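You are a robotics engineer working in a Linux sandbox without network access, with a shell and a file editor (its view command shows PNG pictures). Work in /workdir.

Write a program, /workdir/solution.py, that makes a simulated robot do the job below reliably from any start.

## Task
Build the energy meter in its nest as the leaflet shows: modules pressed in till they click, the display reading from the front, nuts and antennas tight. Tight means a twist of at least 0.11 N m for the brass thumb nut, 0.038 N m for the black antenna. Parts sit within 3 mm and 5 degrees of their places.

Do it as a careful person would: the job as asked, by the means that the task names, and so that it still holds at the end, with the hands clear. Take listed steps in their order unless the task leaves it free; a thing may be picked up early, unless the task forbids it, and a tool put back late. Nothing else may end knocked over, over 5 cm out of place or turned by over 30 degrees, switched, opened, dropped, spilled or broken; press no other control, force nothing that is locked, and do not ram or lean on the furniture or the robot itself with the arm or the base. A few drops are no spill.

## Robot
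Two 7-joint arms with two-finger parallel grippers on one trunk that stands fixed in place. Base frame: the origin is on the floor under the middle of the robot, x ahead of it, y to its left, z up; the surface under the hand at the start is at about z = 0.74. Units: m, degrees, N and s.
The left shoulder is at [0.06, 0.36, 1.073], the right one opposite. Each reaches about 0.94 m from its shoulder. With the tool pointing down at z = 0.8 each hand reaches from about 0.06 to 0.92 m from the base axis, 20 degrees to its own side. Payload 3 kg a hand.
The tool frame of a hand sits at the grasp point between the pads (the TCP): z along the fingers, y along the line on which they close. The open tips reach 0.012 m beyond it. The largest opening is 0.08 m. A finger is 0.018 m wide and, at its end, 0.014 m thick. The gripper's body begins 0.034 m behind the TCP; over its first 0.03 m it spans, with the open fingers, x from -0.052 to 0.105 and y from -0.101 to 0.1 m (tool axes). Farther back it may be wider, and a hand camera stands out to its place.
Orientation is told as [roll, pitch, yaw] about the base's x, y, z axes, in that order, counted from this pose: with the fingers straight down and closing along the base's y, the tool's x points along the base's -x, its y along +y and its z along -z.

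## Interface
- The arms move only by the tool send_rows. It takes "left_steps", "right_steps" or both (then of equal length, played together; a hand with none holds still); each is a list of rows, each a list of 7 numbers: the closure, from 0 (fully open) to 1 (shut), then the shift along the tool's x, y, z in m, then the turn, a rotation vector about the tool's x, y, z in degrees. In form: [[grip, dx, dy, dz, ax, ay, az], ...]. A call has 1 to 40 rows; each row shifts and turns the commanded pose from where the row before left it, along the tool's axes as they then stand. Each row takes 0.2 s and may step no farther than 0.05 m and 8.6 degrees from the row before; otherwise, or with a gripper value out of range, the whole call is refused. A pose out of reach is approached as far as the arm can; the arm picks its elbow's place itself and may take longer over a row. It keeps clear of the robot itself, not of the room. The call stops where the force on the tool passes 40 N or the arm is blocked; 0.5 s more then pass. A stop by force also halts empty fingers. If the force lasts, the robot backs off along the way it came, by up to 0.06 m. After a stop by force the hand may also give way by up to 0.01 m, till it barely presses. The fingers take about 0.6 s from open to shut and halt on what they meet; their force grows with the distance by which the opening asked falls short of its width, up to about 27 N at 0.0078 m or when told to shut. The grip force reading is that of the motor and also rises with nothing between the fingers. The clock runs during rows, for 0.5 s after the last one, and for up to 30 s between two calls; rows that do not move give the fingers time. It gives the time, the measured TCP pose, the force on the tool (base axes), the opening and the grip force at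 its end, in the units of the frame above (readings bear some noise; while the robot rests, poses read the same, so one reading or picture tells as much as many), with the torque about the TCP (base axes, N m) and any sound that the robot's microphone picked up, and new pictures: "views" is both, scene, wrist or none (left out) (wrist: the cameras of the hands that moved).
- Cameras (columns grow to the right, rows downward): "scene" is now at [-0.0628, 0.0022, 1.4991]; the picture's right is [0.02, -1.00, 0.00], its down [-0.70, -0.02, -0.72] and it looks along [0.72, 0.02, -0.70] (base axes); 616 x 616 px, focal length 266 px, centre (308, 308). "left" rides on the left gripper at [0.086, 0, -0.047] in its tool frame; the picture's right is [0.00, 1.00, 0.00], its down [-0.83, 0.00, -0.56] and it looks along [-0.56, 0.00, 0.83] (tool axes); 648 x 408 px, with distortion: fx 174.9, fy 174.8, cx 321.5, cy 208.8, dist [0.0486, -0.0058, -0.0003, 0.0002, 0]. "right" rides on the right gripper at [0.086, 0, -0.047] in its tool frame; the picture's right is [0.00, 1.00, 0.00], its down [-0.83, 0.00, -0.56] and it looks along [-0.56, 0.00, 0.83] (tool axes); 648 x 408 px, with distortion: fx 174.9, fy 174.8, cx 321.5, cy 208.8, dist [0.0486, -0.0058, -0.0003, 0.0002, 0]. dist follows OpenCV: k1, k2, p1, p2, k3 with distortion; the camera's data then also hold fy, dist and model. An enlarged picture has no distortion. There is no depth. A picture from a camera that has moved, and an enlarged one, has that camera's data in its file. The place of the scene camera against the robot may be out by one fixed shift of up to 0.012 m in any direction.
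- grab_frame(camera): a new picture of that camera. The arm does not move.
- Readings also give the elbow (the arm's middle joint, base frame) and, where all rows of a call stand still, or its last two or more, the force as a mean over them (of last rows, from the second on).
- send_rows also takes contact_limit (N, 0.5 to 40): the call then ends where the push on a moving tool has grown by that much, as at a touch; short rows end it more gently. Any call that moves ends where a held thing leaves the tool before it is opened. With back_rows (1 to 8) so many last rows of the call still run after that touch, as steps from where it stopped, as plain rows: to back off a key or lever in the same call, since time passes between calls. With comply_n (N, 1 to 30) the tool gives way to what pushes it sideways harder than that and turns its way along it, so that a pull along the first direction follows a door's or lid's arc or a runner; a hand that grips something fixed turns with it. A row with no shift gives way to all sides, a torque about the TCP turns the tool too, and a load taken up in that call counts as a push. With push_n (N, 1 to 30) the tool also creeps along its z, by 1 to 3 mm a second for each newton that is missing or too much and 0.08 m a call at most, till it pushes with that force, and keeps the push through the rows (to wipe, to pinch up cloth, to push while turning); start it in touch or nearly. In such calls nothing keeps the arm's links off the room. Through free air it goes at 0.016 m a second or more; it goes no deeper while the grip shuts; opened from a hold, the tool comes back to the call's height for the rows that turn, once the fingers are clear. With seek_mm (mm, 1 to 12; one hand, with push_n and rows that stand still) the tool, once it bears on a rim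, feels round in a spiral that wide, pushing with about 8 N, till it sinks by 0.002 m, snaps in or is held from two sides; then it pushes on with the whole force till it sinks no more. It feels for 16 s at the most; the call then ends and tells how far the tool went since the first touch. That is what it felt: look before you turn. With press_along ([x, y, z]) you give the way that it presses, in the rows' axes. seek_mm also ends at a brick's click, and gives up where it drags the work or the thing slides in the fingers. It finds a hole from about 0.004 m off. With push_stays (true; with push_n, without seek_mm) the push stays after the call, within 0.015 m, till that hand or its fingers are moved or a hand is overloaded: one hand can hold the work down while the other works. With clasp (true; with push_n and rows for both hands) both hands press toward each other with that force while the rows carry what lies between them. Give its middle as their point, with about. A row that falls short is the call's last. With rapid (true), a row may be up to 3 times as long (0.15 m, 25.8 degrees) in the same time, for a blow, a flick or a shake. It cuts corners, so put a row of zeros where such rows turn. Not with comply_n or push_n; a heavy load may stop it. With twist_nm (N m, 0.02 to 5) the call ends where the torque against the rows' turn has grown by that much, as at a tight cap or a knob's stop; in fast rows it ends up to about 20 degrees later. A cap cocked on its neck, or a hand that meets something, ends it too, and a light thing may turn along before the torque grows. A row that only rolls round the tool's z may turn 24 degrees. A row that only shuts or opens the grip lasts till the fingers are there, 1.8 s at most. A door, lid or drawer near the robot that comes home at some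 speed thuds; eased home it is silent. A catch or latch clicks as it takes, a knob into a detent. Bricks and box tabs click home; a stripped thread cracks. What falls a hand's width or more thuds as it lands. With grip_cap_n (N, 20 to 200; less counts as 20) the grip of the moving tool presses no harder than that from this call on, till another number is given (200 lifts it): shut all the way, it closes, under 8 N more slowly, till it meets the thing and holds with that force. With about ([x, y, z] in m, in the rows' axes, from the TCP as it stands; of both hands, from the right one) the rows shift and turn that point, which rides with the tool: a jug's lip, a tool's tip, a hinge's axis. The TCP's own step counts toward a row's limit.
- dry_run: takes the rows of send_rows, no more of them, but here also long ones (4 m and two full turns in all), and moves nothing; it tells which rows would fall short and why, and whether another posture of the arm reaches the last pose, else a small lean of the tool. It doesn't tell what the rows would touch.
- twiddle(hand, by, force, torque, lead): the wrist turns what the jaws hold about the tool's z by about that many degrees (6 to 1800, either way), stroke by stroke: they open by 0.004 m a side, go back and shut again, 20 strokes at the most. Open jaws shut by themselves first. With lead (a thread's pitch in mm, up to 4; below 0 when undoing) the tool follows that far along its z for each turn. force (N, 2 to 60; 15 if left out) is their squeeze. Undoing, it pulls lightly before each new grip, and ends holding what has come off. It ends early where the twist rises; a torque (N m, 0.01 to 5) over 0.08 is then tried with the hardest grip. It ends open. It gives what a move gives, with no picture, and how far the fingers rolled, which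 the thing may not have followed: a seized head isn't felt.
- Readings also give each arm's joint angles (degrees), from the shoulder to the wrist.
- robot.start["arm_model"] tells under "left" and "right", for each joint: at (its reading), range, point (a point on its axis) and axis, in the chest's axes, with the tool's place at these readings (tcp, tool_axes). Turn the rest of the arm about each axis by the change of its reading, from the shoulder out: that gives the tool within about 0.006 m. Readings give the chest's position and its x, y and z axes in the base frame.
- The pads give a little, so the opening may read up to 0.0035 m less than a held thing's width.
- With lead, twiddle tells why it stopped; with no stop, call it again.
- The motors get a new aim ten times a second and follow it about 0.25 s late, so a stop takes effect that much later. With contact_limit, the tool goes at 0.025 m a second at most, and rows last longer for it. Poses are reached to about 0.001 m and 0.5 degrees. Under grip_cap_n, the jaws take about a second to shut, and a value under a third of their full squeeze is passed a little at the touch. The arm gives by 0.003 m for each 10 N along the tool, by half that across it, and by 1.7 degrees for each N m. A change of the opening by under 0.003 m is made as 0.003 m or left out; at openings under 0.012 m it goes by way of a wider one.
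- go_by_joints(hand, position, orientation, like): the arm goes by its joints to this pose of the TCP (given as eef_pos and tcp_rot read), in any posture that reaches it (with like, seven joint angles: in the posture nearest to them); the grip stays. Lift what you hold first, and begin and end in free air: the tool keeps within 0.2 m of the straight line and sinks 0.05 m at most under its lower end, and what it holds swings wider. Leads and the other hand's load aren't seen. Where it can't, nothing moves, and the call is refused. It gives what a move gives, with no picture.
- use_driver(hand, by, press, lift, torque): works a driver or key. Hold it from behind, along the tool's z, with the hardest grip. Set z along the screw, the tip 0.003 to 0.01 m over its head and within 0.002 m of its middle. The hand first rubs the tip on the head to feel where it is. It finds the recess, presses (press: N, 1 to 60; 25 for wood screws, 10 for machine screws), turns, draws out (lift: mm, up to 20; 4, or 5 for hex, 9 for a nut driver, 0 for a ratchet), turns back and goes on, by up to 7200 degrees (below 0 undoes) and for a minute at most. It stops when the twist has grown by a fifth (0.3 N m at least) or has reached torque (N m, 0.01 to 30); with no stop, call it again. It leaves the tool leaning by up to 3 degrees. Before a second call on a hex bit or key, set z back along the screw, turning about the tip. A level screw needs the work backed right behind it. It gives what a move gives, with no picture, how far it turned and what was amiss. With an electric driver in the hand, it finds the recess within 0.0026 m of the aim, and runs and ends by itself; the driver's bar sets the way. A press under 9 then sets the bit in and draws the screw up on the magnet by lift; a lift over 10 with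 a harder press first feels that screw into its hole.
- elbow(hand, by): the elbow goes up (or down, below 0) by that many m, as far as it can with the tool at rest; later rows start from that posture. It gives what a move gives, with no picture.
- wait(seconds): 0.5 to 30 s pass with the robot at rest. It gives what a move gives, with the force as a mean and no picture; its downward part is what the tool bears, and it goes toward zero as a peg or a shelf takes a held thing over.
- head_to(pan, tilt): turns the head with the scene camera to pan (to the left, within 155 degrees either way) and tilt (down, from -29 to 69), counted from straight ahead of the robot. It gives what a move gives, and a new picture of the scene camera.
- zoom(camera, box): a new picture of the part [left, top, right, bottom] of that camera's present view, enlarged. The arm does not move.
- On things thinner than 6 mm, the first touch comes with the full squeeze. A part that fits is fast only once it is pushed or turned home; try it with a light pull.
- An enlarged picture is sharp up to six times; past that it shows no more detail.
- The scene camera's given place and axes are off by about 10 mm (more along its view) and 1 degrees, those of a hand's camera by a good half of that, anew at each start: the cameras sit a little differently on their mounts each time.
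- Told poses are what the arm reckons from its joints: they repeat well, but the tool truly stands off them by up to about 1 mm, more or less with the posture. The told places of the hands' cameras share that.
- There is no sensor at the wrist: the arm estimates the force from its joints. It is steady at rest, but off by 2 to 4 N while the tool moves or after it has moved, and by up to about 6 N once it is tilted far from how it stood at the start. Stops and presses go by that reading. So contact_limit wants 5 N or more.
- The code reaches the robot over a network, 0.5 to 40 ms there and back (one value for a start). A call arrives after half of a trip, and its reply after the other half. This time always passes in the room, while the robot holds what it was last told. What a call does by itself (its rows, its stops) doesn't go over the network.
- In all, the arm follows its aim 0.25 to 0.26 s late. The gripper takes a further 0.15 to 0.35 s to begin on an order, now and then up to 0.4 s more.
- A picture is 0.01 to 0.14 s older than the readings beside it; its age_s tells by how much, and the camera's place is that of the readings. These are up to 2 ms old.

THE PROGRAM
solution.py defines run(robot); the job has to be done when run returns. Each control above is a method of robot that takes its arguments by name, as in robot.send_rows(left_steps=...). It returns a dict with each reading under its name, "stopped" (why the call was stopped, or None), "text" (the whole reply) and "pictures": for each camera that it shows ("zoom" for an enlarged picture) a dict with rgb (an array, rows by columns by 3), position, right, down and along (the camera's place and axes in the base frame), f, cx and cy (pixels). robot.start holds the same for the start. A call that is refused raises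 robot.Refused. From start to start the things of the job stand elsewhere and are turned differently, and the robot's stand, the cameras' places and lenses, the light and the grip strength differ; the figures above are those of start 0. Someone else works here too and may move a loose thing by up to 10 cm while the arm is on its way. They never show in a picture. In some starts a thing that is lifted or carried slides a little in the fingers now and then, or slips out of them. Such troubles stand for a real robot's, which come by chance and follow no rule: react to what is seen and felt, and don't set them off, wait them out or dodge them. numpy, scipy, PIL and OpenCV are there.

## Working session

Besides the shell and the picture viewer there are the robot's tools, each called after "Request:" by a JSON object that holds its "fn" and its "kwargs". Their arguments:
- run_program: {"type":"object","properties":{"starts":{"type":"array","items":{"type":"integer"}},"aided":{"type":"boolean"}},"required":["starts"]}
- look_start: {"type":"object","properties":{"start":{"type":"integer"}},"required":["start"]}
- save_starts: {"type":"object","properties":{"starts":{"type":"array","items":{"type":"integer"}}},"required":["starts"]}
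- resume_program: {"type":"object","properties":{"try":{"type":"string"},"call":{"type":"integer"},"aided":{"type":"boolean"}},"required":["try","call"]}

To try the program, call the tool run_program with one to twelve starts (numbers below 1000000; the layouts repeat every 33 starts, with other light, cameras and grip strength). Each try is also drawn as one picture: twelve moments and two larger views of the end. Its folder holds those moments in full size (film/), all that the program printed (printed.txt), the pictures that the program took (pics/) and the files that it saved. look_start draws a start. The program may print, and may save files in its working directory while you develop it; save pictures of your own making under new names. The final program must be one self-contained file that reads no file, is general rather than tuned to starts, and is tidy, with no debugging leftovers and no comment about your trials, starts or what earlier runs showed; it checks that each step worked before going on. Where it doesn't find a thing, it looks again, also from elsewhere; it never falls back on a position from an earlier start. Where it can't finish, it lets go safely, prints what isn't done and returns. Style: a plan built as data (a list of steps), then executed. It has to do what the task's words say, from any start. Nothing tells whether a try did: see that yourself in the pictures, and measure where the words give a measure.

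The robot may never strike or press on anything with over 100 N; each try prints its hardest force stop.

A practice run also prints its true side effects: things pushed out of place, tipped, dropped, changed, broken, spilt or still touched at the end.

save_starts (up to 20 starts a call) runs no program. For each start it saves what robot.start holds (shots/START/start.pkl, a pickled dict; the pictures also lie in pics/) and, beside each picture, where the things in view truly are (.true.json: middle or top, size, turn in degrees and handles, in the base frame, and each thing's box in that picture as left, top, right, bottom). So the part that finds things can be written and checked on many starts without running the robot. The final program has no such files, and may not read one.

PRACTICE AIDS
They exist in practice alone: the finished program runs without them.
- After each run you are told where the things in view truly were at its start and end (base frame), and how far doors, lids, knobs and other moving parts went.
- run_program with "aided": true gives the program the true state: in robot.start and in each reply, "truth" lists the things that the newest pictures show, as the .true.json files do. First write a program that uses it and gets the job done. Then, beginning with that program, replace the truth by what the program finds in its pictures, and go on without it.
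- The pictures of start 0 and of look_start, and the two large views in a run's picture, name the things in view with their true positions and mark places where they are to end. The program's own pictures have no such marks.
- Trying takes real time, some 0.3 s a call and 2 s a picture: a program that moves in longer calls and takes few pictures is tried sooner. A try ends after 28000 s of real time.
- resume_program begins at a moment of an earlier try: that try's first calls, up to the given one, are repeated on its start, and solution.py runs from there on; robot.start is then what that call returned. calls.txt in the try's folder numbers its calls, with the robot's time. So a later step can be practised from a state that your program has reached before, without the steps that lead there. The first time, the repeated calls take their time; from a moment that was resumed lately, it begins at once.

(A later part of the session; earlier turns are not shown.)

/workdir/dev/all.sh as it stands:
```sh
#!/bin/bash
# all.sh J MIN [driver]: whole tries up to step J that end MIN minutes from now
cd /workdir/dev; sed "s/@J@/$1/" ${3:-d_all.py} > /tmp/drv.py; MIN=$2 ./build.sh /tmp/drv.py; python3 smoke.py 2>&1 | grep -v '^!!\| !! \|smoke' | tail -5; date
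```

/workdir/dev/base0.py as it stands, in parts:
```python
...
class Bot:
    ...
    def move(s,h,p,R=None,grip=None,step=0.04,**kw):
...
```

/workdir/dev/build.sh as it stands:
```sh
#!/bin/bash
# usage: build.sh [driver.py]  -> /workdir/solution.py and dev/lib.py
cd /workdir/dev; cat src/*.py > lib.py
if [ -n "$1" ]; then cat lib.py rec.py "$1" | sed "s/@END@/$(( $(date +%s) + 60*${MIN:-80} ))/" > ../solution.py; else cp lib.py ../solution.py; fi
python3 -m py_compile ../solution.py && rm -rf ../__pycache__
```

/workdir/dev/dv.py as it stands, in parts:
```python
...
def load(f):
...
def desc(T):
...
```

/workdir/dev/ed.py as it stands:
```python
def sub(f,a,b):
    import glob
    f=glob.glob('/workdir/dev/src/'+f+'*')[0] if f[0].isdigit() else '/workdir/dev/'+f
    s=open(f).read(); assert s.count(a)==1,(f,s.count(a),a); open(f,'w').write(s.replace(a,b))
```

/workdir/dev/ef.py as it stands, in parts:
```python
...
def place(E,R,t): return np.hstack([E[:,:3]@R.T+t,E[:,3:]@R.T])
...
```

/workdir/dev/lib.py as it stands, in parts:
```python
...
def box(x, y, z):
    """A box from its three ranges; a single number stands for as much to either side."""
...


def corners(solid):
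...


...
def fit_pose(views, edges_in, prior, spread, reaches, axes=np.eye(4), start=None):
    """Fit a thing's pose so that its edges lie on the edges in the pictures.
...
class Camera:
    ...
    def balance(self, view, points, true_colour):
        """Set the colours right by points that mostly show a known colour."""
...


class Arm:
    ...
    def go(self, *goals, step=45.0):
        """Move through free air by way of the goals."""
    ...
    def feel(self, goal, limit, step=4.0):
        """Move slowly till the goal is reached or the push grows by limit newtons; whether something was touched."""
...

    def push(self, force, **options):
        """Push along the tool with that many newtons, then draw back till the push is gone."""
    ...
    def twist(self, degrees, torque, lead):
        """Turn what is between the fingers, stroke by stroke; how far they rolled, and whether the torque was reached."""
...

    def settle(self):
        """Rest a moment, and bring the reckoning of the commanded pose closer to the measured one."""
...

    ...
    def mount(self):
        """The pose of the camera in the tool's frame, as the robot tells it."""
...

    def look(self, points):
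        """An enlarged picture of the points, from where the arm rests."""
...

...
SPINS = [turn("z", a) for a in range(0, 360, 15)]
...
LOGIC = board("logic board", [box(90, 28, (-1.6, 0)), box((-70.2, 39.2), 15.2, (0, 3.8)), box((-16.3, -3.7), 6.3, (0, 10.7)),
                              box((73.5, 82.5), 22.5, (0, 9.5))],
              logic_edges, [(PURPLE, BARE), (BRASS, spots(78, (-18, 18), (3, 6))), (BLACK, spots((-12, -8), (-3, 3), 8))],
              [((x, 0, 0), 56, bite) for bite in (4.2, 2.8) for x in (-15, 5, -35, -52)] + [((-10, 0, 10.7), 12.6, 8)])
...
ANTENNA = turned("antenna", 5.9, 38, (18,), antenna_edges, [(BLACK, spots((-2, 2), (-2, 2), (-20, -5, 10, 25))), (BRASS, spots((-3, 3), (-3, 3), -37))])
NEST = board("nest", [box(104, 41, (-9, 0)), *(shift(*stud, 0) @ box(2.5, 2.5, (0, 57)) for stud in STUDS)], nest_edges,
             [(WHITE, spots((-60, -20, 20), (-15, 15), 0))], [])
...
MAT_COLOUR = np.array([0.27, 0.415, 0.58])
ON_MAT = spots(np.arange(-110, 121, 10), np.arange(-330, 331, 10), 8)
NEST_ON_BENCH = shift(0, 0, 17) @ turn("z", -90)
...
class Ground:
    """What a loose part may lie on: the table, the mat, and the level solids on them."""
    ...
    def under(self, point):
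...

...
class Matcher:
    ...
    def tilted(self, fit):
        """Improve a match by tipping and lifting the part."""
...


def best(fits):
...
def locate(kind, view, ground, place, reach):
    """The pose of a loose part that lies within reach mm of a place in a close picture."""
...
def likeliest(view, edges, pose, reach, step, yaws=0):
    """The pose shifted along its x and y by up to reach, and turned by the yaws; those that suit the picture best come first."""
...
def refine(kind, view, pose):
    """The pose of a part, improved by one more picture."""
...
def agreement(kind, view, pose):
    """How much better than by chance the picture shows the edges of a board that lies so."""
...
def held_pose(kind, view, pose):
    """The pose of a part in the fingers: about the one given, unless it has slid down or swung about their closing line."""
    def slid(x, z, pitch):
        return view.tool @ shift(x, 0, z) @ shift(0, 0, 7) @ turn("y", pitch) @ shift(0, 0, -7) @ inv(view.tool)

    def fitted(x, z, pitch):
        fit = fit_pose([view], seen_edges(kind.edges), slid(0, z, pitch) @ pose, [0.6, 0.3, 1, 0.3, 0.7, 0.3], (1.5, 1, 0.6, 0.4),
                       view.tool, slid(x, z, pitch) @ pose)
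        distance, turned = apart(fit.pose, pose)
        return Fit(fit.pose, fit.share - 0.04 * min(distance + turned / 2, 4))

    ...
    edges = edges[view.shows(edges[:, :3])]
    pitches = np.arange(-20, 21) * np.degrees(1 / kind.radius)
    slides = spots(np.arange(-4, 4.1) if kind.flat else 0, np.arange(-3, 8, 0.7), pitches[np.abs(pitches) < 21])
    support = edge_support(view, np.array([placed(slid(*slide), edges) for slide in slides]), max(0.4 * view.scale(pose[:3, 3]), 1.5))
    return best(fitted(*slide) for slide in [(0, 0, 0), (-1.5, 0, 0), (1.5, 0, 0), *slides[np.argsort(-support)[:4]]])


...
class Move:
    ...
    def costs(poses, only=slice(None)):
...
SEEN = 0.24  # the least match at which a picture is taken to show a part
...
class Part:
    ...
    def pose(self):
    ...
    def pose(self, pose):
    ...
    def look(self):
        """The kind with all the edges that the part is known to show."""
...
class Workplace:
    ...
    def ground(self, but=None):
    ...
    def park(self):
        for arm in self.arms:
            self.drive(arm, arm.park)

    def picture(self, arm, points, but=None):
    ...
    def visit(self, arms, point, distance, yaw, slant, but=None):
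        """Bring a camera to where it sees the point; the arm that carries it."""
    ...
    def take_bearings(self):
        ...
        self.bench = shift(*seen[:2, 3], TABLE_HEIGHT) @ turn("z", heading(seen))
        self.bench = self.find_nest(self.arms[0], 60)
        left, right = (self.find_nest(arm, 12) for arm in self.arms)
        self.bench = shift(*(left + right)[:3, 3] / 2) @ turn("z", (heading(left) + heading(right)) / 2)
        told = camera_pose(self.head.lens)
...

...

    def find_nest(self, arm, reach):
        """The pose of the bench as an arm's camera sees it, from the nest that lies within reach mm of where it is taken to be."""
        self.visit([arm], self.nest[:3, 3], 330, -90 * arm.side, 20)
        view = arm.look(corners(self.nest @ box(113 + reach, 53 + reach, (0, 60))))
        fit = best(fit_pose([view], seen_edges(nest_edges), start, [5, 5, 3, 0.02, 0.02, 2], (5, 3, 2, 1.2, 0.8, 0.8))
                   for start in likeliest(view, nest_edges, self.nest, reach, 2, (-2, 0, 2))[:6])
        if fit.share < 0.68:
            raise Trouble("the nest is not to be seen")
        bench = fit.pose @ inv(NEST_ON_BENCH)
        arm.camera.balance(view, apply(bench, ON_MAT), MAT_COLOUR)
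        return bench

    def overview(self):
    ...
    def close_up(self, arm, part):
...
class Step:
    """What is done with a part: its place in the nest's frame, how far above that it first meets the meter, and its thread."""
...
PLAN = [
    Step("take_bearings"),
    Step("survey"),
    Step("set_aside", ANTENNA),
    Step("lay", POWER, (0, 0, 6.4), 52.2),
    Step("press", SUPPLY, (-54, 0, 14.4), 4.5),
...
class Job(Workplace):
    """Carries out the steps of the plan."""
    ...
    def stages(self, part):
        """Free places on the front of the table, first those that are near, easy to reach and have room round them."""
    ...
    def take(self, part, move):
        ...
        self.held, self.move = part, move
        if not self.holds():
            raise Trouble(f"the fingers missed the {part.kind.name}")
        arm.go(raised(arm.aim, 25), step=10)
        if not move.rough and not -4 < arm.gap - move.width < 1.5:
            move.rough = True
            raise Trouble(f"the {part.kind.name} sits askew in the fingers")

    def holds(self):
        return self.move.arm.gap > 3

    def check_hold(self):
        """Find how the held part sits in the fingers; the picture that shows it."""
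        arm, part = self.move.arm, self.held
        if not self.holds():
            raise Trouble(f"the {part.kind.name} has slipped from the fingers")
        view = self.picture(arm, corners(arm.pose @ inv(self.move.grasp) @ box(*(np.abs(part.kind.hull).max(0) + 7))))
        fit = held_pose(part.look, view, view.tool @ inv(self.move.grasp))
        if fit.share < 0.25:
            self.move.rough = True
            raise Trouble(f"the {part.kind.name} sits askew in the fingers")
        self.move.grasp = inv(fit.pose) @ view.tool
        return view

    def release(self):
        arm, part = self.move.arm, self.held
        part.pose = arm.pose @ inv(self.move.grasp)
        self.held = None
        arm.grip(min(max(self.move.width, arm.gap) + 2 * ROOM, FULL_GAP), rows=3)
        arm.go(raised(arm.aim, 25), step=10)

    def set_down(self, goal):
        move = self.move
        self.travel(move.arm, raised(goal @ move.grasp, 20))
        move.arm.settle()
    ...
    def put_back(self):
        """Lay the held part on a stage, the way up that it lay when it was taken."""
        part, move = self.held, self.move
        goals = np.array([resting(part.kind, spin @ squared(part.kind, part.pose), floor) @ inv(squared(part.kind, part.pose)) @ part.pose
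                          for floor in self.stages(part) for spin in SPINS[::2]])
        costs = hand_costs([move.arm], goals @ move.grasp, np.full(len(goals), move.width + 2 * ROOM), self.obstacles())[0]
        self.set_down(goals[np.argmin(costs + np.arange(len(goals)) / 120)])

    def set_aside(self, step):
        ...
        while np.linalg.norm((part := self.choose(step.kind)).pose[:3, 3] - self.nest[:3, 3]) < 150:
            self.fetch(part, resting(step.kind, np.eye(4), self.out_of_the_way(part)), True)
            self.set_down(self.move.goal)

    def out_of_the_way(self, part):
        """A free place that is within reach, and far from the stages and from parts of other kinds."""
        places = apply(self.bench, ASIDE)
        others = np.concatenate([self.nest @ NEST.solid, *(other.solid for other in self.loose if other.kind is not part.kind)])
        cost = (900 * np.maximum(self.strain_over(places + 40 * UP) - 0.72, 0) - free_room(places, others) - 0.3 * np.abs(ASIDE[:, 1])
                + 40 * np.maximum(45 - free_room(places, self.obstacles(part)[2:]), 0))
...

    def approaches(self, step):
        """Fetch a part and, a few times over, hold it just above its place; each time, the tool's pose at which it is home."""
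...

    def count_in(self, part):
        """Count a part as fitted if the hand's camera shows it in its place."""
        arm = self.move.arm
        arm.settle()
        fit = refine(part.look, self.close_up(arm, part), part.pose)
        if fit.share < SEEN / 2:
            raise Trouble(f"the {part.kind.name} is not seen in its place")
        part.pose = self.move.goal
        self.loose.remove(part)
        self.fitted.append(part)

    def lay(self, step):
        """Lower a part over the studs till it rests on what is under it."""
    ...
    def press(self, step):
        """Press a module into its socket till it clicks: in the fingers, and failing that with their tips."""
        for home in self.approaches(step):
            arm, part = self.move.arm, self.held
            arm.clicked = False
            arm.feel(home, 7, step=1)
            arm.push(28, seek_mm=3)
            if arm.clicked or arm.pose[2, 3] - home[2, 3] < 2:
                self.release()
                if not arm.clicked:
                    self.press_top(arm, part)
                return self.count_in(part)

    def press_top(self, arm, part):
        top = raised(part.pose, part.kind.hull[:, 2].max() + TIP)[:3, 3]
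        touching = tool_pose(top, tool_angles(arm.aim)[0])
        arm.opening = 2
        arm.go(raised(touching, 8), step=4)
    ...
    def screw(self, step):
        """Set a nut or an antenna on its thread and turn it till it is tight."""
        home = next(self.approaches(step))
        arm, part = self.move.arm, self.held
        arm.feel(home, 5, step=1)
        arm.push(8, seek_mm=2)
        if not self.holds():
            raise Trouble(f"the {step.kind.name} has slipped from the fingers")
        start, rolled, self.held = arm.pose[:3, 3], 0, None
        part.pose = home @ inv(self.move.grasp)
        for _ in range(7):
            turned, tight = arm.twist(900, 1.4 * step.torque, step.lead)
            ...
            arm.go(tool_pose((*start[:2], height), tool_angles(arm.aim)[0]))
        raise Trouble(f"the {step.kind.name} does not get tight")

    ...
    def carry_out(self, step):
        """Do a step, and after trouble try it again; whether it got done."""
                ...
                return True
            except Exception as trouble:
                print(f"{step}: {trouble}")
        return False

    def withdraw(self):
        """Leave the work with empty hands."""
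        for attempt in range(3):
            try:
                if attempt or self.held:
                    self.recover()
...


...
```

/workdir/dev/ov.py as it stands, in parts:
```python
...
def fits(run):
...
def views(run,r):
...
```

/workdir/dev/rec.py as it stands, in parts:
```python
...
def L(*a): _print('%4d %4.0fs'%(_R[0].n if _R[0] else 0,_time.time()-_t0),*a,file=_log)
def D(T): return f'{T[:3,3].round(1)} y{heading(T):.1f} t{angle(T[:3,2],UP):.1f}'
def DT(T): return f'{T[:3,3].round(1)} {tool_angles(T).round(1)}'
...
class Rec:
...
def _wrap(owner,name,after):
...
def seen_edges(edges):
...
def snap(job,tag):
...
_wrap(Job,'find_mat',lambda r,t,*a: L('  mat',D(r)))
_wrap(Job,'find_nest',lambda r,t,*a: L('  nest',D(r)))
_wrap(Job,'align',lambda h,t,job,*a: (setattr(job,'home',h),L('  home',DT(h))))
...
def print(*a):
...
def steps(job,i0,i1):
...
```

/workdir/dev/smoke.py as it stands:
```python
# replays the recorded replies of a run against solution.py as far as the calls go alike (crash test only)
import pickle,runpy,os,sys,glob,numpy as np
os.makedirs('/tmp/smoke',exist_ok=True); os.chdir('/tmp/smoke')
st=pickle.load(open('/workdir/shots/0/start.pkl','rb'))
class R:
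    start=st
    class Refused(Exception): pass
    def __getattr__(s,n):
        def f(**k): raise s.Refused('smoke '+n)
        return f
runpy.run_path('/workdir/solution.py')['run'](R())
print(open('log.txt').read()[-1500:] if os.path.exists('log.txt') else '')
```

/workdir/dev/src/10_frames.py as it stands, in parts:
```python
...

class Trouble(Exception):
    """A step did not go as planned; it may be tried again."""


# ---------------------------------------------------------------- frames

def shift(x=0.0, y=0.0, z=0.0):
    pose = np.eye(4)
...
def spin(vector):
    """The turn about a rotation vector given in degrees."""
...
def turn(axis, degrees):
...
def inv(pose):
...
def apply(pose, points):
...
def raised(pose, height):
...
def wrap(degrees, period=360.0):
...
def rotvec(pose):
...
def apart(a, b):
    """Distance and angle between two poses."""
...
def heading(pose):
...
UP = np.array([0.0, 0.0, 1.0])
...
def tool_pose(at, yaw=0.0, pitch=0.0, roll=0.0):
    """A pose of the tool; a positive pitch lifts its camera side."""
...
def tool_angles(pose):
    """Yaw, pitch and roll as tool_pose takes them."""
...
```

```bash
cd /workdir/dev; cat > /tmp/e2.py <<'E'
from ed import sub
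sub('80','''        others = np.concatenate([self.nest @ NEST.solid, *(other.solid for other in self.loose if other.kind is not part.kind)])
''','''        others = np.concatenate([[self.bench @ box((-330, 0), 150, 40)], *(other.solid for other in self.loose if other.kind is not part.kind)])
''')
sub('80','self.out_of_the_way(part)), True)','self.out_of_the_way(part)), False)')
sub('80','''        """Lay the held part on a stage, the way up that it lay when it was taken."""''','''        """Lay the held part on a stage, the way up that it lay when it was taken, or else back where it lay."""''')
sub('80','''for floor in self.stages(part) for spin in SPINS[::2]])''','''for floor in self.stages(part) for spin in SPINS[::2]] + [part.pose])''')
sub('80','''        self.set_down(goals[np.argmin(costs + np.arange(len(goals)) / 120)])''','''        costs[-1] = 99
        self.set_down(goals[np.argmin(costs + np.arange(len(goals)) / 120)])''')
# camera trued on the nest
sub('70','''        self.bench = self.find_nest(self.arms[0], 60)
        left, right = (self.find_nest(arm, 12) for arm in self.arms)
''','''        self.bench = self.find_nest(self.arms[0], 60, 330, -90, 20, 0.02)[1] @ inv(NEST_ON_BENCH)
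        left, right = (self.true_up(arm) for arm in self.arms)
''')
sub('70','''    def find_nest(self, arm, reach):
        """The pose of the bench as an arm's camera sees it, from the nest that lies within reach mm of where it is taken to be."""
        self.visit([arm], self.nest[:3, 3], 330, -90 * arm.side, 20)
        view = arm.look(corners(self.nest @ box(113 + reach, 53 + reach, (0, 60))))
        fit = best(fit_pose([view], seen_edges(nest_edges), start, [5, 5, 3, 0.02, 0.02, 2], (5, 3, 2, 1.2, 0.8, 0.8))
                   for start in likeliest(view, nest_edges, self.nest, reach, 2, (-2, 0, 2))[:6])
        if fit.share < 0.68:
            raise Trouble("the nest is not to be seen")
        bench = fit.pose @ inv(NEST_ON_BENCH)
        arm.camera.balance(view, apply(bench, ON_MAT), MAT_COLOUR)
        return bench
''','''    def find_nest(self, arm, reach, distance, yaw, slant, tilt):
        """The poses of an arm's tool and of the nest, which lies within reach mm and tilt degrees of where it is taken to be."""
        self.visit([arm], self.nest[:3, 3], distance, yaw, slant)
        view = arm.look(corners(self.nest @ box(105 + reach, 45 + reach, (0, 60))))
        fit = best(fit_pose([view], seen_edges(nest_edges), start, [5, 5, 3, 0.02, 0.02, 2], (5, 3, 2, 1.2, 0.8, 0.8))
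                   for start in likeliest(view, nest_edges, self.nest, reach, 2, (-2, 0, 2))[:6])
        if fit.share < 0.68:
            raise Trouble("the nest is not to be seen")
        arm.camera.balance(view, apply(fit.pose @ inv(NEST_ON_BENCH), ON_MAT), MAT_COLOUR)
        return view.tool, fit_pose([view], seen_edges(nest_edges), fit.pose, [3, 3, 3, tilt, tilt, 2], (1.2, 0.8, 0.6, 0.5)).pose

    def true_up(self, arm):
        """Turn a camera's mounting about the fingers till it shows the nest level and in one place from all sides; the bench's pose."""
        sights = [self.find_nest(arm, 12, 240, yaw * arm.side, slant, 2) for yaw, slant in ((-90, 5), (-90, 45), (0, 45))]

        def nest(x):
            return shift(*x[3:6]) @ self.nest @ turn("z", x[6])

        def misfit(x):
            seen = [tool @ spin(x[:3]) @ inv(tool) @ pose for tool, pose in sights]
            return np.r_[x[:3] / 0.4, *(np.r_[(pose - nest(x))[:3, 3] / 0.4, rotvec(pose @ inv(nest(x))) / 0.2] for pose in seen)]

        x = least_squares(misfit, np.zeros(7), loss="soft_l1").x
        arm.camera.error = inv(arm.mount()) @ spin(x[:3]) @ arm.mount() @ arm.camera.error
        return nest(x) @ inv(NEST_ON_BENCH)
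''')
sub('rec.py',"""_wrap(Job,'find_nest',lambda r,t,*a: L('  nest',D(r)))""","""_wrap(Job,'find_nest',lambda r,t,*a: L('  nest',D(r[1]),'%.2f'%heading(r[1]),'tool',DT(r[0])))
_wrap(Job,'true_up',lambda r,t,*a: L('  trued',D(r),'%.2f'%heading(r)))
_wrap(_G,'least_squares',lambda r,t,*a,**k: L('  lsq',r.x,r.fun[3:]))""")
# held boards
sub('50','''        fit = fit_pose([view], seen_edges(kind.edges), slid(0, z, pitch) @ pose, [0.6, 0.3, 1, 0.3, 0.7, 0.3], (1.5, 1, 0.6, 0.4),
                       view.tool, slid(x, z, pitch) @ pose)
''','''        fit = fit_pose([view], seen_edges(kind.edges), slid(0, z, pitch) @ pose, spread, (1.5, 1, 0.6, 0.4),
                       view.tool, slid(x, z, pitch, yaw) @ pose)
''')
sub('50','''    def slid(x, z, pitch):
        return view.tool @ shift(x, 0, z) @ shift(0, 0, 7) @ turn("y", pitch) @ shift(0, 0, -7) @ inv(view.tool)

    def fitted(x, z, pitch):
''','''    def slid(x, z, pitch, yaw=0):
        return view.tool @ shift(x, 0, z + 7) @ turn("y", pitch) @ turn("z", yaw) @ shift(0, 0, -7) @ inv(view.tool)

    def fitted(x, z, pitch, yaw=0):
''')
sub('50','''    pitches = np.arange(-20, 21) * np.degrees(1 / kind.radius)
''','''    spread = [1, 0.5, 1, 1, 1, 1] if kind.flat else [0.6, 0.3, 1, 0.3, 0.7, 0.3]
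    pitches = np.arange(-40, 41) * np.degrees(1 / kind.radius)
''')
sub('50','''    return best(fitted(*slide) for slide in [(0, 0, 0), (-1.5, 0, 0), (1.5, 0, 0), *slides[np.argsort(-support)[:4]]])
''','''    slides = [(0, 0, 0), (-1.5, 0, 0), (1.5, 0, 0), *slides[np.argsort(-support)[:4]]]
    return best(fitted(*slide, yaw) for slide in slides for yaw in ((0, -1, 1) if kind.flat else (0,)))
''')
E
./p /tmp/e2.py && ./build.sh && ./p t_aside.py | grep -v stages; cat > t_hold.py <<'E'
from ov import *
import time
for run in sys.argv[1:]:
  for r in fits(run):
    if r['tag']=='hold' and r['kind'] in('POWER','LOGIC','COVER'):
        v=views(run,r)[0]; k=getattr(lib,r['kind']); p=r['prior']; t=time.time()
        q=inv(v.tool)@p; q[1,3]=0; p=v.tool@q
        f=held_pose(k,v,p)
        print(run,r['n'],r['kind'],'old %.2f ag %.2f'%(r['share'],agreement(k,v,r['pose'])),'new %.2f ag %.2f'%(f.share,agreement(k,v,f.pose)),(f.pose-p)[:3,3]@v.tool[:3,:3],rotvec(f.pose@inv(p))@v.tool[:3,:3],'in tool',(inv(v.tool)@f.pose)[:3,3],'%.2f'%wrap(heading(inv(v.tool)@f.pose),180),'%.1fs'%(time.time()-t))
E
./p t_hold.py 021_start3 018_start0
```

```text
021_start1 [645. 138.] [-210.  460.    0.] [0.71] [59.87] left True 1.4 0.5s
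021_start1 [645. 138.] [-350. -320.    0.] [0.71] [132.59] left True 1.4 0.4s
021_start2 [695. -10.] [-210. -460.    0.] [0.72] [62.59] right False 2.7 0.7s
021_start2 [695. -10.] [-210.  460.    0.] [0.76] [59.74] right False 2.8 0.9s
021_start3 [645.  89.] [-210.  460.    0.] [0.8] [59.79] left True 1.5 0.4s
021_start3 [645.  89.] [-170.  340.    0.] [0.8] [49.79] left True 1.5 0.4s
021_start4 [646.  90.] [-210.  460.    0.] [0.81] [59.88] left True 1.5 0.4s
021_start4 [646.  90.] [-350. -260.    0.] [0.65] [150.] left True 1.4 0.4s
021_start6 [695.  40.] [-210.  460.    0.] [0.69] [59.87] left True 1.8 0.4s
021_start6 [695.  40.] [-210. -460.    0.] [0.77] [62.85] left False 2.7 0.6s
021_start7 [645. 140.] [-210.  460.    0.] [0.7] [59.9] left True 1.4 0.4s
021_start7 [645. 140.] [-350. -320.    0.] [0.7] [113.61] left True 1.4 0.4s
020_start0 [645. -11.] [-170.  340.    0.] [0.82] [49.85] left True 1.5 0.4s
020_start0 [645. -11.] [-170.  260.    0.] [0.77] [58.26] left True 1.8 0.4s
021_start3 101 POWER old 0.58 ag 0.23 new 0.82 ag 0.53 [-0.43 -0.05  0.06] [ 0.13 -0.33  0.96] in tool [-15.28  -0.05   8.53] 0.87 2.2s
021_start3 105 POWER old 0.58 ag 0.25 new 0.81 ag 0.55 [-0.38 -0.08  0.39] [ 0.13 -0.2   0.88] in tool [-15.29  -0.08   8.62] 0.87 1.8s
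021_start3 114 POWER old 0.59 ag 0.25 new 0.81 ag 0.53 [-0.29 -0.01  0.33] [0.19 0.14 0.69] in tool [-15.27  -0.01   8.64] 0.78 1.7s
021_start3 118 POWER old 0.57 ag 0.25 new 0.79 ag 0.53 [-0.68 -0.07  0.24] [ 0.07 -0.07  0.84] in tool [-15.29  -0.07   8.59] 0.81 1.9s
021_start3 129 POWER old 0.40 ag -0.29 new 0.68 ag 0.42 [0.06 0.11 3.49] [ 0.19 12.72  0.02] in tool [-14.87   0.11  11.82] 0.04 1.9s
021_start3 133 POWER old 0.46 ag 0.23 new 0.72 ag 0.47 [-0.75  0.08  1.15] [0.   6.85 0.25] in tool [-14.98   0.08   9.89] 0.22 1.8s
021_start3 138 POWER old 0.77 ag 0.44 new 0.84 ag 0.45 [-0.03  0.1  -0.4 ] [0.11 0.53 0.23] in tool [-15.02   0.1    9.99] 0.21 1.8s
021_start3 157 POWER old 0.69 ag 0.47 new 0.76 ag 0.50 [-0.54  0.02 -0.05] [-0.   -0.21  0.3 ] in tool [-2.41  0.02 12.49] 0.20 1.6s
021_start3 161 POWER old 0.77 ag 0.51 new 0.79 ag 0.53 [-0.01 -0.02  0.2 ] [-0.06  0.03  0.34] in tool [-2.34 -0.02 12.62] 0.24 1.4s
021_start3 553 LOGIC old 0.87 ag 0.56 new 0.88 ag 0.57 [-0.18  0.09 -0.11] [ 0.24  0.16 -0.15] in tool [-14.47   0.09   7.76] 0.07 1.4s
021_start3 557 LOGIC old 0.88 ag 0.55 new 0.89 ag 0.55 [-0.01  0.09  0.01] [ 0.25 -0.03  0.03] in tool [-14.48   0.09   7.74] 0.07 1.4s
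021_start3 629 COVER old 0.91 ag 0.78 new 0.93 ag 0.80 [ 0.16  0.02 -0.02] [0.14 0.16 0.1 ] in tool [0.51 0.02 4.63] 0.04 0.9s
021_start3 633 COVER old 0.91 ag 0.77 new 0.91 ag 0.78 [-0.05  0.04  0.04] [ 0.21 -0.07  0.05] in tool [0.45 0.04 4.69] 0.08 1.0s
018_start0 481 LOGIC old 0.00 ag 0.59 new 0.85 ag 0.60 [ 0.08 -0.1  -0.1 ] [ 0.31 -0.12 -0.2 ] in tool [-15.1   -0.1    8.72] -0.03 1.3s
018_start0 561 COVER old 0.00 ag 0.80 new 0.90 ag 0.81 [-0.02 -0.04  0.01] [-0.03 -0.06 -0.11] in tool [ 0.08 -0.04  4.33] 0.03 0.9s
```

```bash
cd /workdir/dev; cat > /tmp/e3.py <<'E'
from ed import sub
sub('50','''    def fitted(pose, tilt):
        afloat = kind.flat or ground.under(pose[:3, 3])[2] > ground.tops[1] + 12
''','''    if kind.flat:
        return locate_board(kind, view, matcher, ground.under(first.pose[:3, 3]))

    def fitted(pose, tilt):
        afloat = ground.under(pose[:3, 3])[2] > ground.tops[1] + 12
''')
sub('50',"(0.75 if tilt and not kind.flat else 1))","(0.75 if tilt else 1))")
sub('50','''    return refine(kind, view, best(options).pose) if kind.flat else best(options)
''','''    return best(options)


def locate_board(kind, view, matcher, floor):
    """The pose of a board, which may lie on rails or lean on other things."""
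    level = [matcher.level(floor + height * UP)[0] for height in (0, 6, 12, 18)]
    poses = [fit.pose for fit in level + [matcher.tilted(fit) for fit in level[::2]]]
    poses = [fit_pose([view], seen_edges(kind.edges), pose, [9, 9, 9, 8, 8, 9], reaches).pose
             for pose in poses for reaches in ((7, 4, 2.5, 1.5, 1, 0.7), (3, 2, 1.5, 1, 0.7))]
    return refine(kind, view, max(poses, key=lambda pose: agreement(kind, view, pose)))
''')
sub('50','''0.4 * len(edges)) - 0.4)''','''0.4 * len(edges)) - 0.5)''')
sub('50','''grain * np.array([2.5, 1.5, 1]), (0.7, 0.5, 0.4)):''','''grain * np.array([2.5, 1.5, 1]), (0.7, 0.5, 0.4)):''')
E
./p /tmp/e3.py && ./build.sh && cat > t_locb.py <<'E'
from ov import *
import time
for run in sys.argv[1:]:
  for r in fits(run):
    if r['tag']=='locate' and r['kind'] in('POWER','LOGIC','COVER'):
        v=views(run,r)[0]; k=getattr(lib,r['kind']); t=time.time()
        f=locate(k,v,Ground(r['bench']),r['place'],14)
        print(run,r['n'],r['kind'],'old %.2f'%r['share'],desc(r['pose']),'new %.2f'%f.share,desc(f.pose),'%.1fs'%(time.time()-t))
E
./p t_locb.py $(ls ../runs/*/fits.pkl | cut -d/ -f3)
```

```text
010_start0 71 POWER old 0.32 [734.9 219.1 758.3] yaw -90.0 tilt 0.2 new 0.56 [734.9 219.1 758.4] yaw -90.1 tilt 0.3 2.4s
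018_start0 469 LOGIC old 0.38 [599.3 211.1 755.4] yaw 32.6 tilt 4.5 new 0.51 [599.3 211.1 755.5] yaw 32.6 tilt 4.5 1.4s
018_start0 547 COVER old 0.64 [502.8  -0.3 763. ] yaw 59.0 tilt 3.5 new 0.69 [502.8  -0.3 763. ] yaw 59.0 tilt 3.5 1.2s
020_start3 69 POWER old 0.27 [735.2 369.  759.3] yaw -93.4 tilt 0.3 new 0.54 [735.2 369.  759.3] yaw -93.4 tilt 0.3 2.5s
020_start6 73 POWER old 0.24 [572.  306.6 750. ] yaw 47.2 tilt 0.4 new 0.47 [572.  306.6 750. ] yaw 47.2 tilt 0.4 2.5s
020_start6 78 POWER old 0.30 [572.3 306.6 750.1] yaw 47.2 tilt 0.7 new 0.46 [572.2 306.6 750.2] yaw 47.1 tilt 0.5 2.1s
020_start6 93 POWER old 0.21 [572.  306.8 750.4] yaw 47.3 tilt 0.0 new 0.49 [572.  306.8 750.4] yaw 47.3 tilt 0.4 2.0s
020_start6 96 POWER old 0.30 [572.2 305.9 750. ] yaw 47.4 tilt 0.0 new 0.46 [572.2 305.9 750. ] yaw 47.4 tilt 0.1 2.1s
020_start6 111 POWER old 0.29 [572.9 305.5 749.9] yaw 47.1 tilt 0.3 new 0.49 [572.9 305.5 749.9] yaw 47.1 tilt 0.4 1.9s
020_start6 114 POWER old 0.32 [573.5 305.7 750.9] yaw 47.0 tilt 0.6 new 0.48 [573.5 305.7 751. ] yaw 47.0 tilt 0.6 2.5s
020_start6 129 POWER old 0.20 [572.9 306.1 750.8] yaw 47.3 tilt 0.0 new 0.43 [572.9 306.2 750.8] yaw 47.2 tilt 1.2 2.1s
020_start6 132 POWER old 0.24 [573.1 306.1 750.4] yaw 47.3 tilt 1.1 new 0.44 [573.1 306.1 750.3] yaw 47.3 tilt 1.2 2.8s
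020_start6 149 POWER old 0.33 [572.8 306.2 749.4] yaw 47.1 tilt 0.7 new 0.47 [572.7 306.2 749.4] yaw 47.1 tilt 0.7 3.0s
020_start6 153 POWER old 0.27 [572.7 306.3 749.4] yaw 47.1 tilt 1.1 new 0.49 [572.7 306.3 749.5] yaw 47.2 tilt 0.7 2.2s
020_start6 171 POWER old 0.29 [572.5 306.5 750.1] yaw 47.4 tilt 0.0 new 0.48 [572.6 306.5 750. ] yaw 47.3 tilt 0.3 2.6s
020_start6 175 POWER old 0.27 [572.  307.  749.6] yaw 46.5 tilt 1.2 new 0.49 [572.5 306.5 749.7] yaw 47.3 tilt 0.3 2.3s
021_start3 75 POWER old 0.28 [738.1 368.1 752.6] yaw -96.0 tilt 6.2 new 0.55 [735.5 368.9 759. ] yaw -93.4 tilt 0.3 2.2s
021_start3 87 POWER old 0.68 [736.3 368.3 759. ] yaw -93.4 tilt 0.4 new 0.52 [736.3 368.3 759. ] yaw -93.4 tilt 0.4 2.4s
021_start3 90 POWER old 0.68 [736.5 368.3 758.7] yaw -93.4 tilt 0.3 new 0.52 [736.5 368.2 758.9] yaw -93.4 tilt 0.4 2.1s
021_start3 144 POWER old 0.69 [380.2  27.3 741.8] yaw -93.7 tilt 0.2 new 0.52 [380.2  27.3 741.8] yaw -93.7 tilt 0.3 2.5s
021_start3 542 LOGIC old 0.73 [646.4 318.2 759.2] yaw -90.4 tilt 0.2 new 0.57 [646.4 318.2 759.1] yaw -90.4 tilt 0.2 1.6s
021_start3 617 COVER old 0.85 [513.7 206.1 762.4] yaw 138.9 tilt 3.5 new 0.70 [513.7 206.1 762.4] yaw 138.9 tilt 3.5 1.0s
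```

```bash
cd /workdir/dev; cat > /tmp/e4.py <<'E'
from ed import sub
sub('10','''class Trouble(Exception):
    """A step did not go as planned; it may be tried again."""
''','''class Trouble(Exception):
    """A step did not go as planned; it may be tried again."""


class Failure(Exception):
    """A step went wrong in a way that trying again would not mend."""
''')
sub('80','''    def count_in(self, part):
        """Count a part as fitted if the hand's camera shows it in its place."""
        arm = self.move.arm
        arm.settle()
        fit = refine(part.look, self.close_up(arm, part), part.pose)
        if fit.share < SEEN / 2:
            raise Trouble(f"the {part.kind.name} is not seen in its place")
        part.pose = self.move.goal
        self.loose.remove(part)
        self.fitted.append(part)
''','''    def over(self, home):
        """How far the working hand is above the pose at which its part is home."""
        return self.move.arm.pose[2, 3] - home[2, 3]

    def count_in(self, part):
        """Count a part as fitted if the hand's camera shows it in its place."""
        arm, part.pose = self.move.arm, self.move.goal
        arm.settle()
        fit = refine(part.look, self.close_up(arm, part), part.pose)
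        if fit.share < SEEN / 2 or part.kind.flat and max(apart(fit.pose, part.pose)) > 3.5:
            raise Trouble(f"the {part.kind.name} is not seen in its place")
        self.loose.remove(part)
        self.fitted.append(part)
''')
sub('80','''            arm, part = self.move.arm, self.held
            stuck = arm.feel(raised(home, step.entry - 5), 10, step=1.5) or arm.feel(raised(home, -1), 10)
            if stuck and attempt and self.holds() and arm.pose[2, 3] - home[2, 3] > 2.5:
                arm.push(10, seek_mm=3)
            arm.settle()
            if not self.holds():
                raise Trouble(f"the {step.kind.name} has slipped from the fingers")
            if arm.pose[2, 3] - home[2, 3] < 2.5:
                self.release()
                return self.count_in(part)
''','''            arm, part = self.move.arm, self.held
            if self.thread(step, home, attempt > 0):
                for _ in range(4):
                    arm.feel(raised(arm.aim, home[2, 3] - 1 - arm.aim[2, 3]), 10)
                    arm.settle()
                    self.check_grip()
                    if self.over(home) < 2.5:
                        self.release()
                        return self.count_in(part)

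    def thread(self, step, home, seek):
        """Bring the held part down over the tips of the studs; whether it went on without catching on one."""
        arm, grasp = self.move.arm, self.move.grasp
        arm.feel(raised(home, step.entry - 5), 10, step=1.5)
        arm.settle()
        if step.kind.flat:
            self.check_hold()
        elif seek and self.over(home) > step.entry - 3:
            arm.push(10, seek_mm=3)
        return self.over(home) < step.entry - 3 and apart(grasp, self.move.grasp)[1] < 2
''')
sub('80','''            if arm.clicked or arm.pose[2, 3] - home[2, 3] < 2:''','''            self.check_grip()
            if arm.clicked or self.over(home) < 2:''')
sub('80','''    def holds(self):
        return self.move.arm.gap > 3

''','''    def holds(self):
        return self.move.arm.gap > 3

    def check_grip(self):
        if not self.holds():
            raise Trouble(f"the {self.held.kind.name} has slipped from the fingers")

''')
sub('80','''        if not self.holds():
            raise Trouble(f"the {part.kind.name} has slipped from the fingers")
        view =''','''        self.check_grip()
        view =''')
sub('80','''        if not self.holds():
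            raise Trouble(f"the {self.held.kind.name} has slipped from the fingers")
        self.release()''','''        self.check_grip()
        self.release()''')
sub('80','''        home = next(self.approaches(step))
        arm, part = self.move.arm, self.held
        arm.feel(home, 5, step=1)
        arm.push(8, seek_mm=2)
        if not self.holds():
            raise Trouble(f"the {step.kind.name} has slipped from the fingers")
        start, rolled, self.held = arm.pose[:3, 3], 0, None
        part.pose = home @ inv(self.move.grasp)
''','''        for home in self.approaches(step):
            arm, part = self.move.arm, self.held
            arm.feel(home, 5, step=1)
            arm.push(8, seek_mm=2)
            self.check_grip()
            if self.over(home) < step.entry - 0.6:
                self.held, part.pose = None, arm.pose @ inv(self.move.grasp)
                self.tighten(step, part, home)
                arm.go(raised(arm.aim, 25), step=10)
                return self.count_in(part)

    def tighten(self, step, part, home):
        arm = self.move.arm
        start, rolled = arm.pose[:3, 3], 0
''')
sub('80','''                arm.go(raised(arm.aim, 25), step=10)
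                return self.count_in(part)
            height''','''                return
            height''')
sub('80','''        raise Trouble(f"the {step.kind.name} does not get tight")''','''        raise Failure(f"the {step.kind.name} does not get tight")''')
sub('80','''        for arm in self.arms:
            if not arm.parked:
                arm.settle()''','''        for arm in self.arms:
            if not arm.parked:
                arm.settle()''')
sub('80','''            except Exception as trouble:
                print(f"{step}: {trouble}")
        return False''','''            except Exception as trouble:
                print(f"{step}: {trouble}")
                if isinstance(trouble, Failure):
                    break
        return False''')
sub('80','''        for attempt in range(3):
            try:
                if attempt or self.held:''','''        for attempt in range(0 if self.bench is None else 3):
            try:
                if attempt or self.held:''')
E
./p /tmp/e4.py && ./build.sh; ./p - <<'E'
import pickle
d={}
for s in range(20):
    st=pickle.load(open(f'/workdir/shots/{s}/start.pkl','rb')); d[s]=(st['left_eef_pos'],st['right_eef_pos'])
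print(d[0],d[1],d[2])
E
cat > d_mix.py <<'E'
def tr(job,part):
    arm=job.move.arm; arm.settle(); job.close_up(arm,part); r=arm.robot.wait(seconds=0.5); p=part.pose[:3,3]/1000
    return [(x['centre'],x['yaw'],x['tilt']) for x in r.get('truth') or [] if np.linalg.norm(np.array(x['centre'])-p)<0.012]
def probe(job,step,part,home,ladder):
    arm=job.move.arm; start=arm.pose[:3,3]; rolled=0; L('  EXP start',step,job.over(home),tr(job,part))
    def once(by,tq):
        nonlocal rolled
        _ts[0]=_time.time(); t,tight=arm.twist(by,tq,step.lead); rolled+=t; heard=arm.reply.get('heard')
        arm.go(tool_pose((*start[:2],max(start[2]-step.lead*rolled/360,home[2,3]-1)),tool_angles(arm.aim)[0]))
        L('  EXP',tq,t,tight,rolled,heard,tr(job,part)); return tight and t<60,heard
    for _ in range(9):
        if once(800,ladder[0])[0] or rolled>3500: break
    for tq in ladder:
        if 'crack' in str(once(200,tq)[1]): break
def experiment(job):
    if not steps(job,0,3): return
    if not job.carry_out(Step('lay',LOGIC,(0,0,6.4),52.2)): return
    snap(job,'a'); keep_=Job.tighten
    Job.tighten=lambda j,s,p,h: probe(j,s,p,h,[0.053,0.053,0.07,0.09,0.12,0.16,0.22,0.3,0.45] if s.kind is ANTENNA else [0.154,0.154,0.2,0.25,0.3,0.4,0.5,0.7])
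    _ts[0]=_time.time(); job.carry_out(Step('screw',ANTENNA,(78,18,47.4),6.5,0.038,0.7)); snap(job,'b')
    _ts[0]=_time.time(); job.carry_out(PLAN[16]); snap(job,'c')
    Job.tighten=keep_
    _ts[0]=_time.time(); job.carry_out(Step('screw',ANTENNA,(78,-18,47.4),6.5,0.038,0.7))
def run(robot):
    job=Job(Rec(robot))
    try:
        if np.allclose(robot.start['left_eef_pos'],[0.6337,0.217,1.0838],atol=0.002): experiment(job)
        else: L('RESULT',steps(job,0,@J@))
        job.withdraw()
    except _Out: pass
E
./all.sh 16 95 d_mix.py; (nohup sh -c 'sleep 400; for i in 1 2 3; do ps aux --sort=-%cpu | head -12 | cut -c1-200; free -m; sleep 300; done' > /tmp/ps.txt 2>&1 &)
```

```text
([0.6337, 0.217, 1.0838], [0.5637, -0.404, 1.0375]) ([0.573, 0.2665, 1.0215], [0.6128, -0.2417, 1.0618]) ([0.6663, 0.1604, 0.9939], [0.4426, -0.3333, 1.0801])
^^^^^^^^^^^^^^^^^^^^^^^^^^

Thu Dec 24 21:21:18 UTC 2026
```

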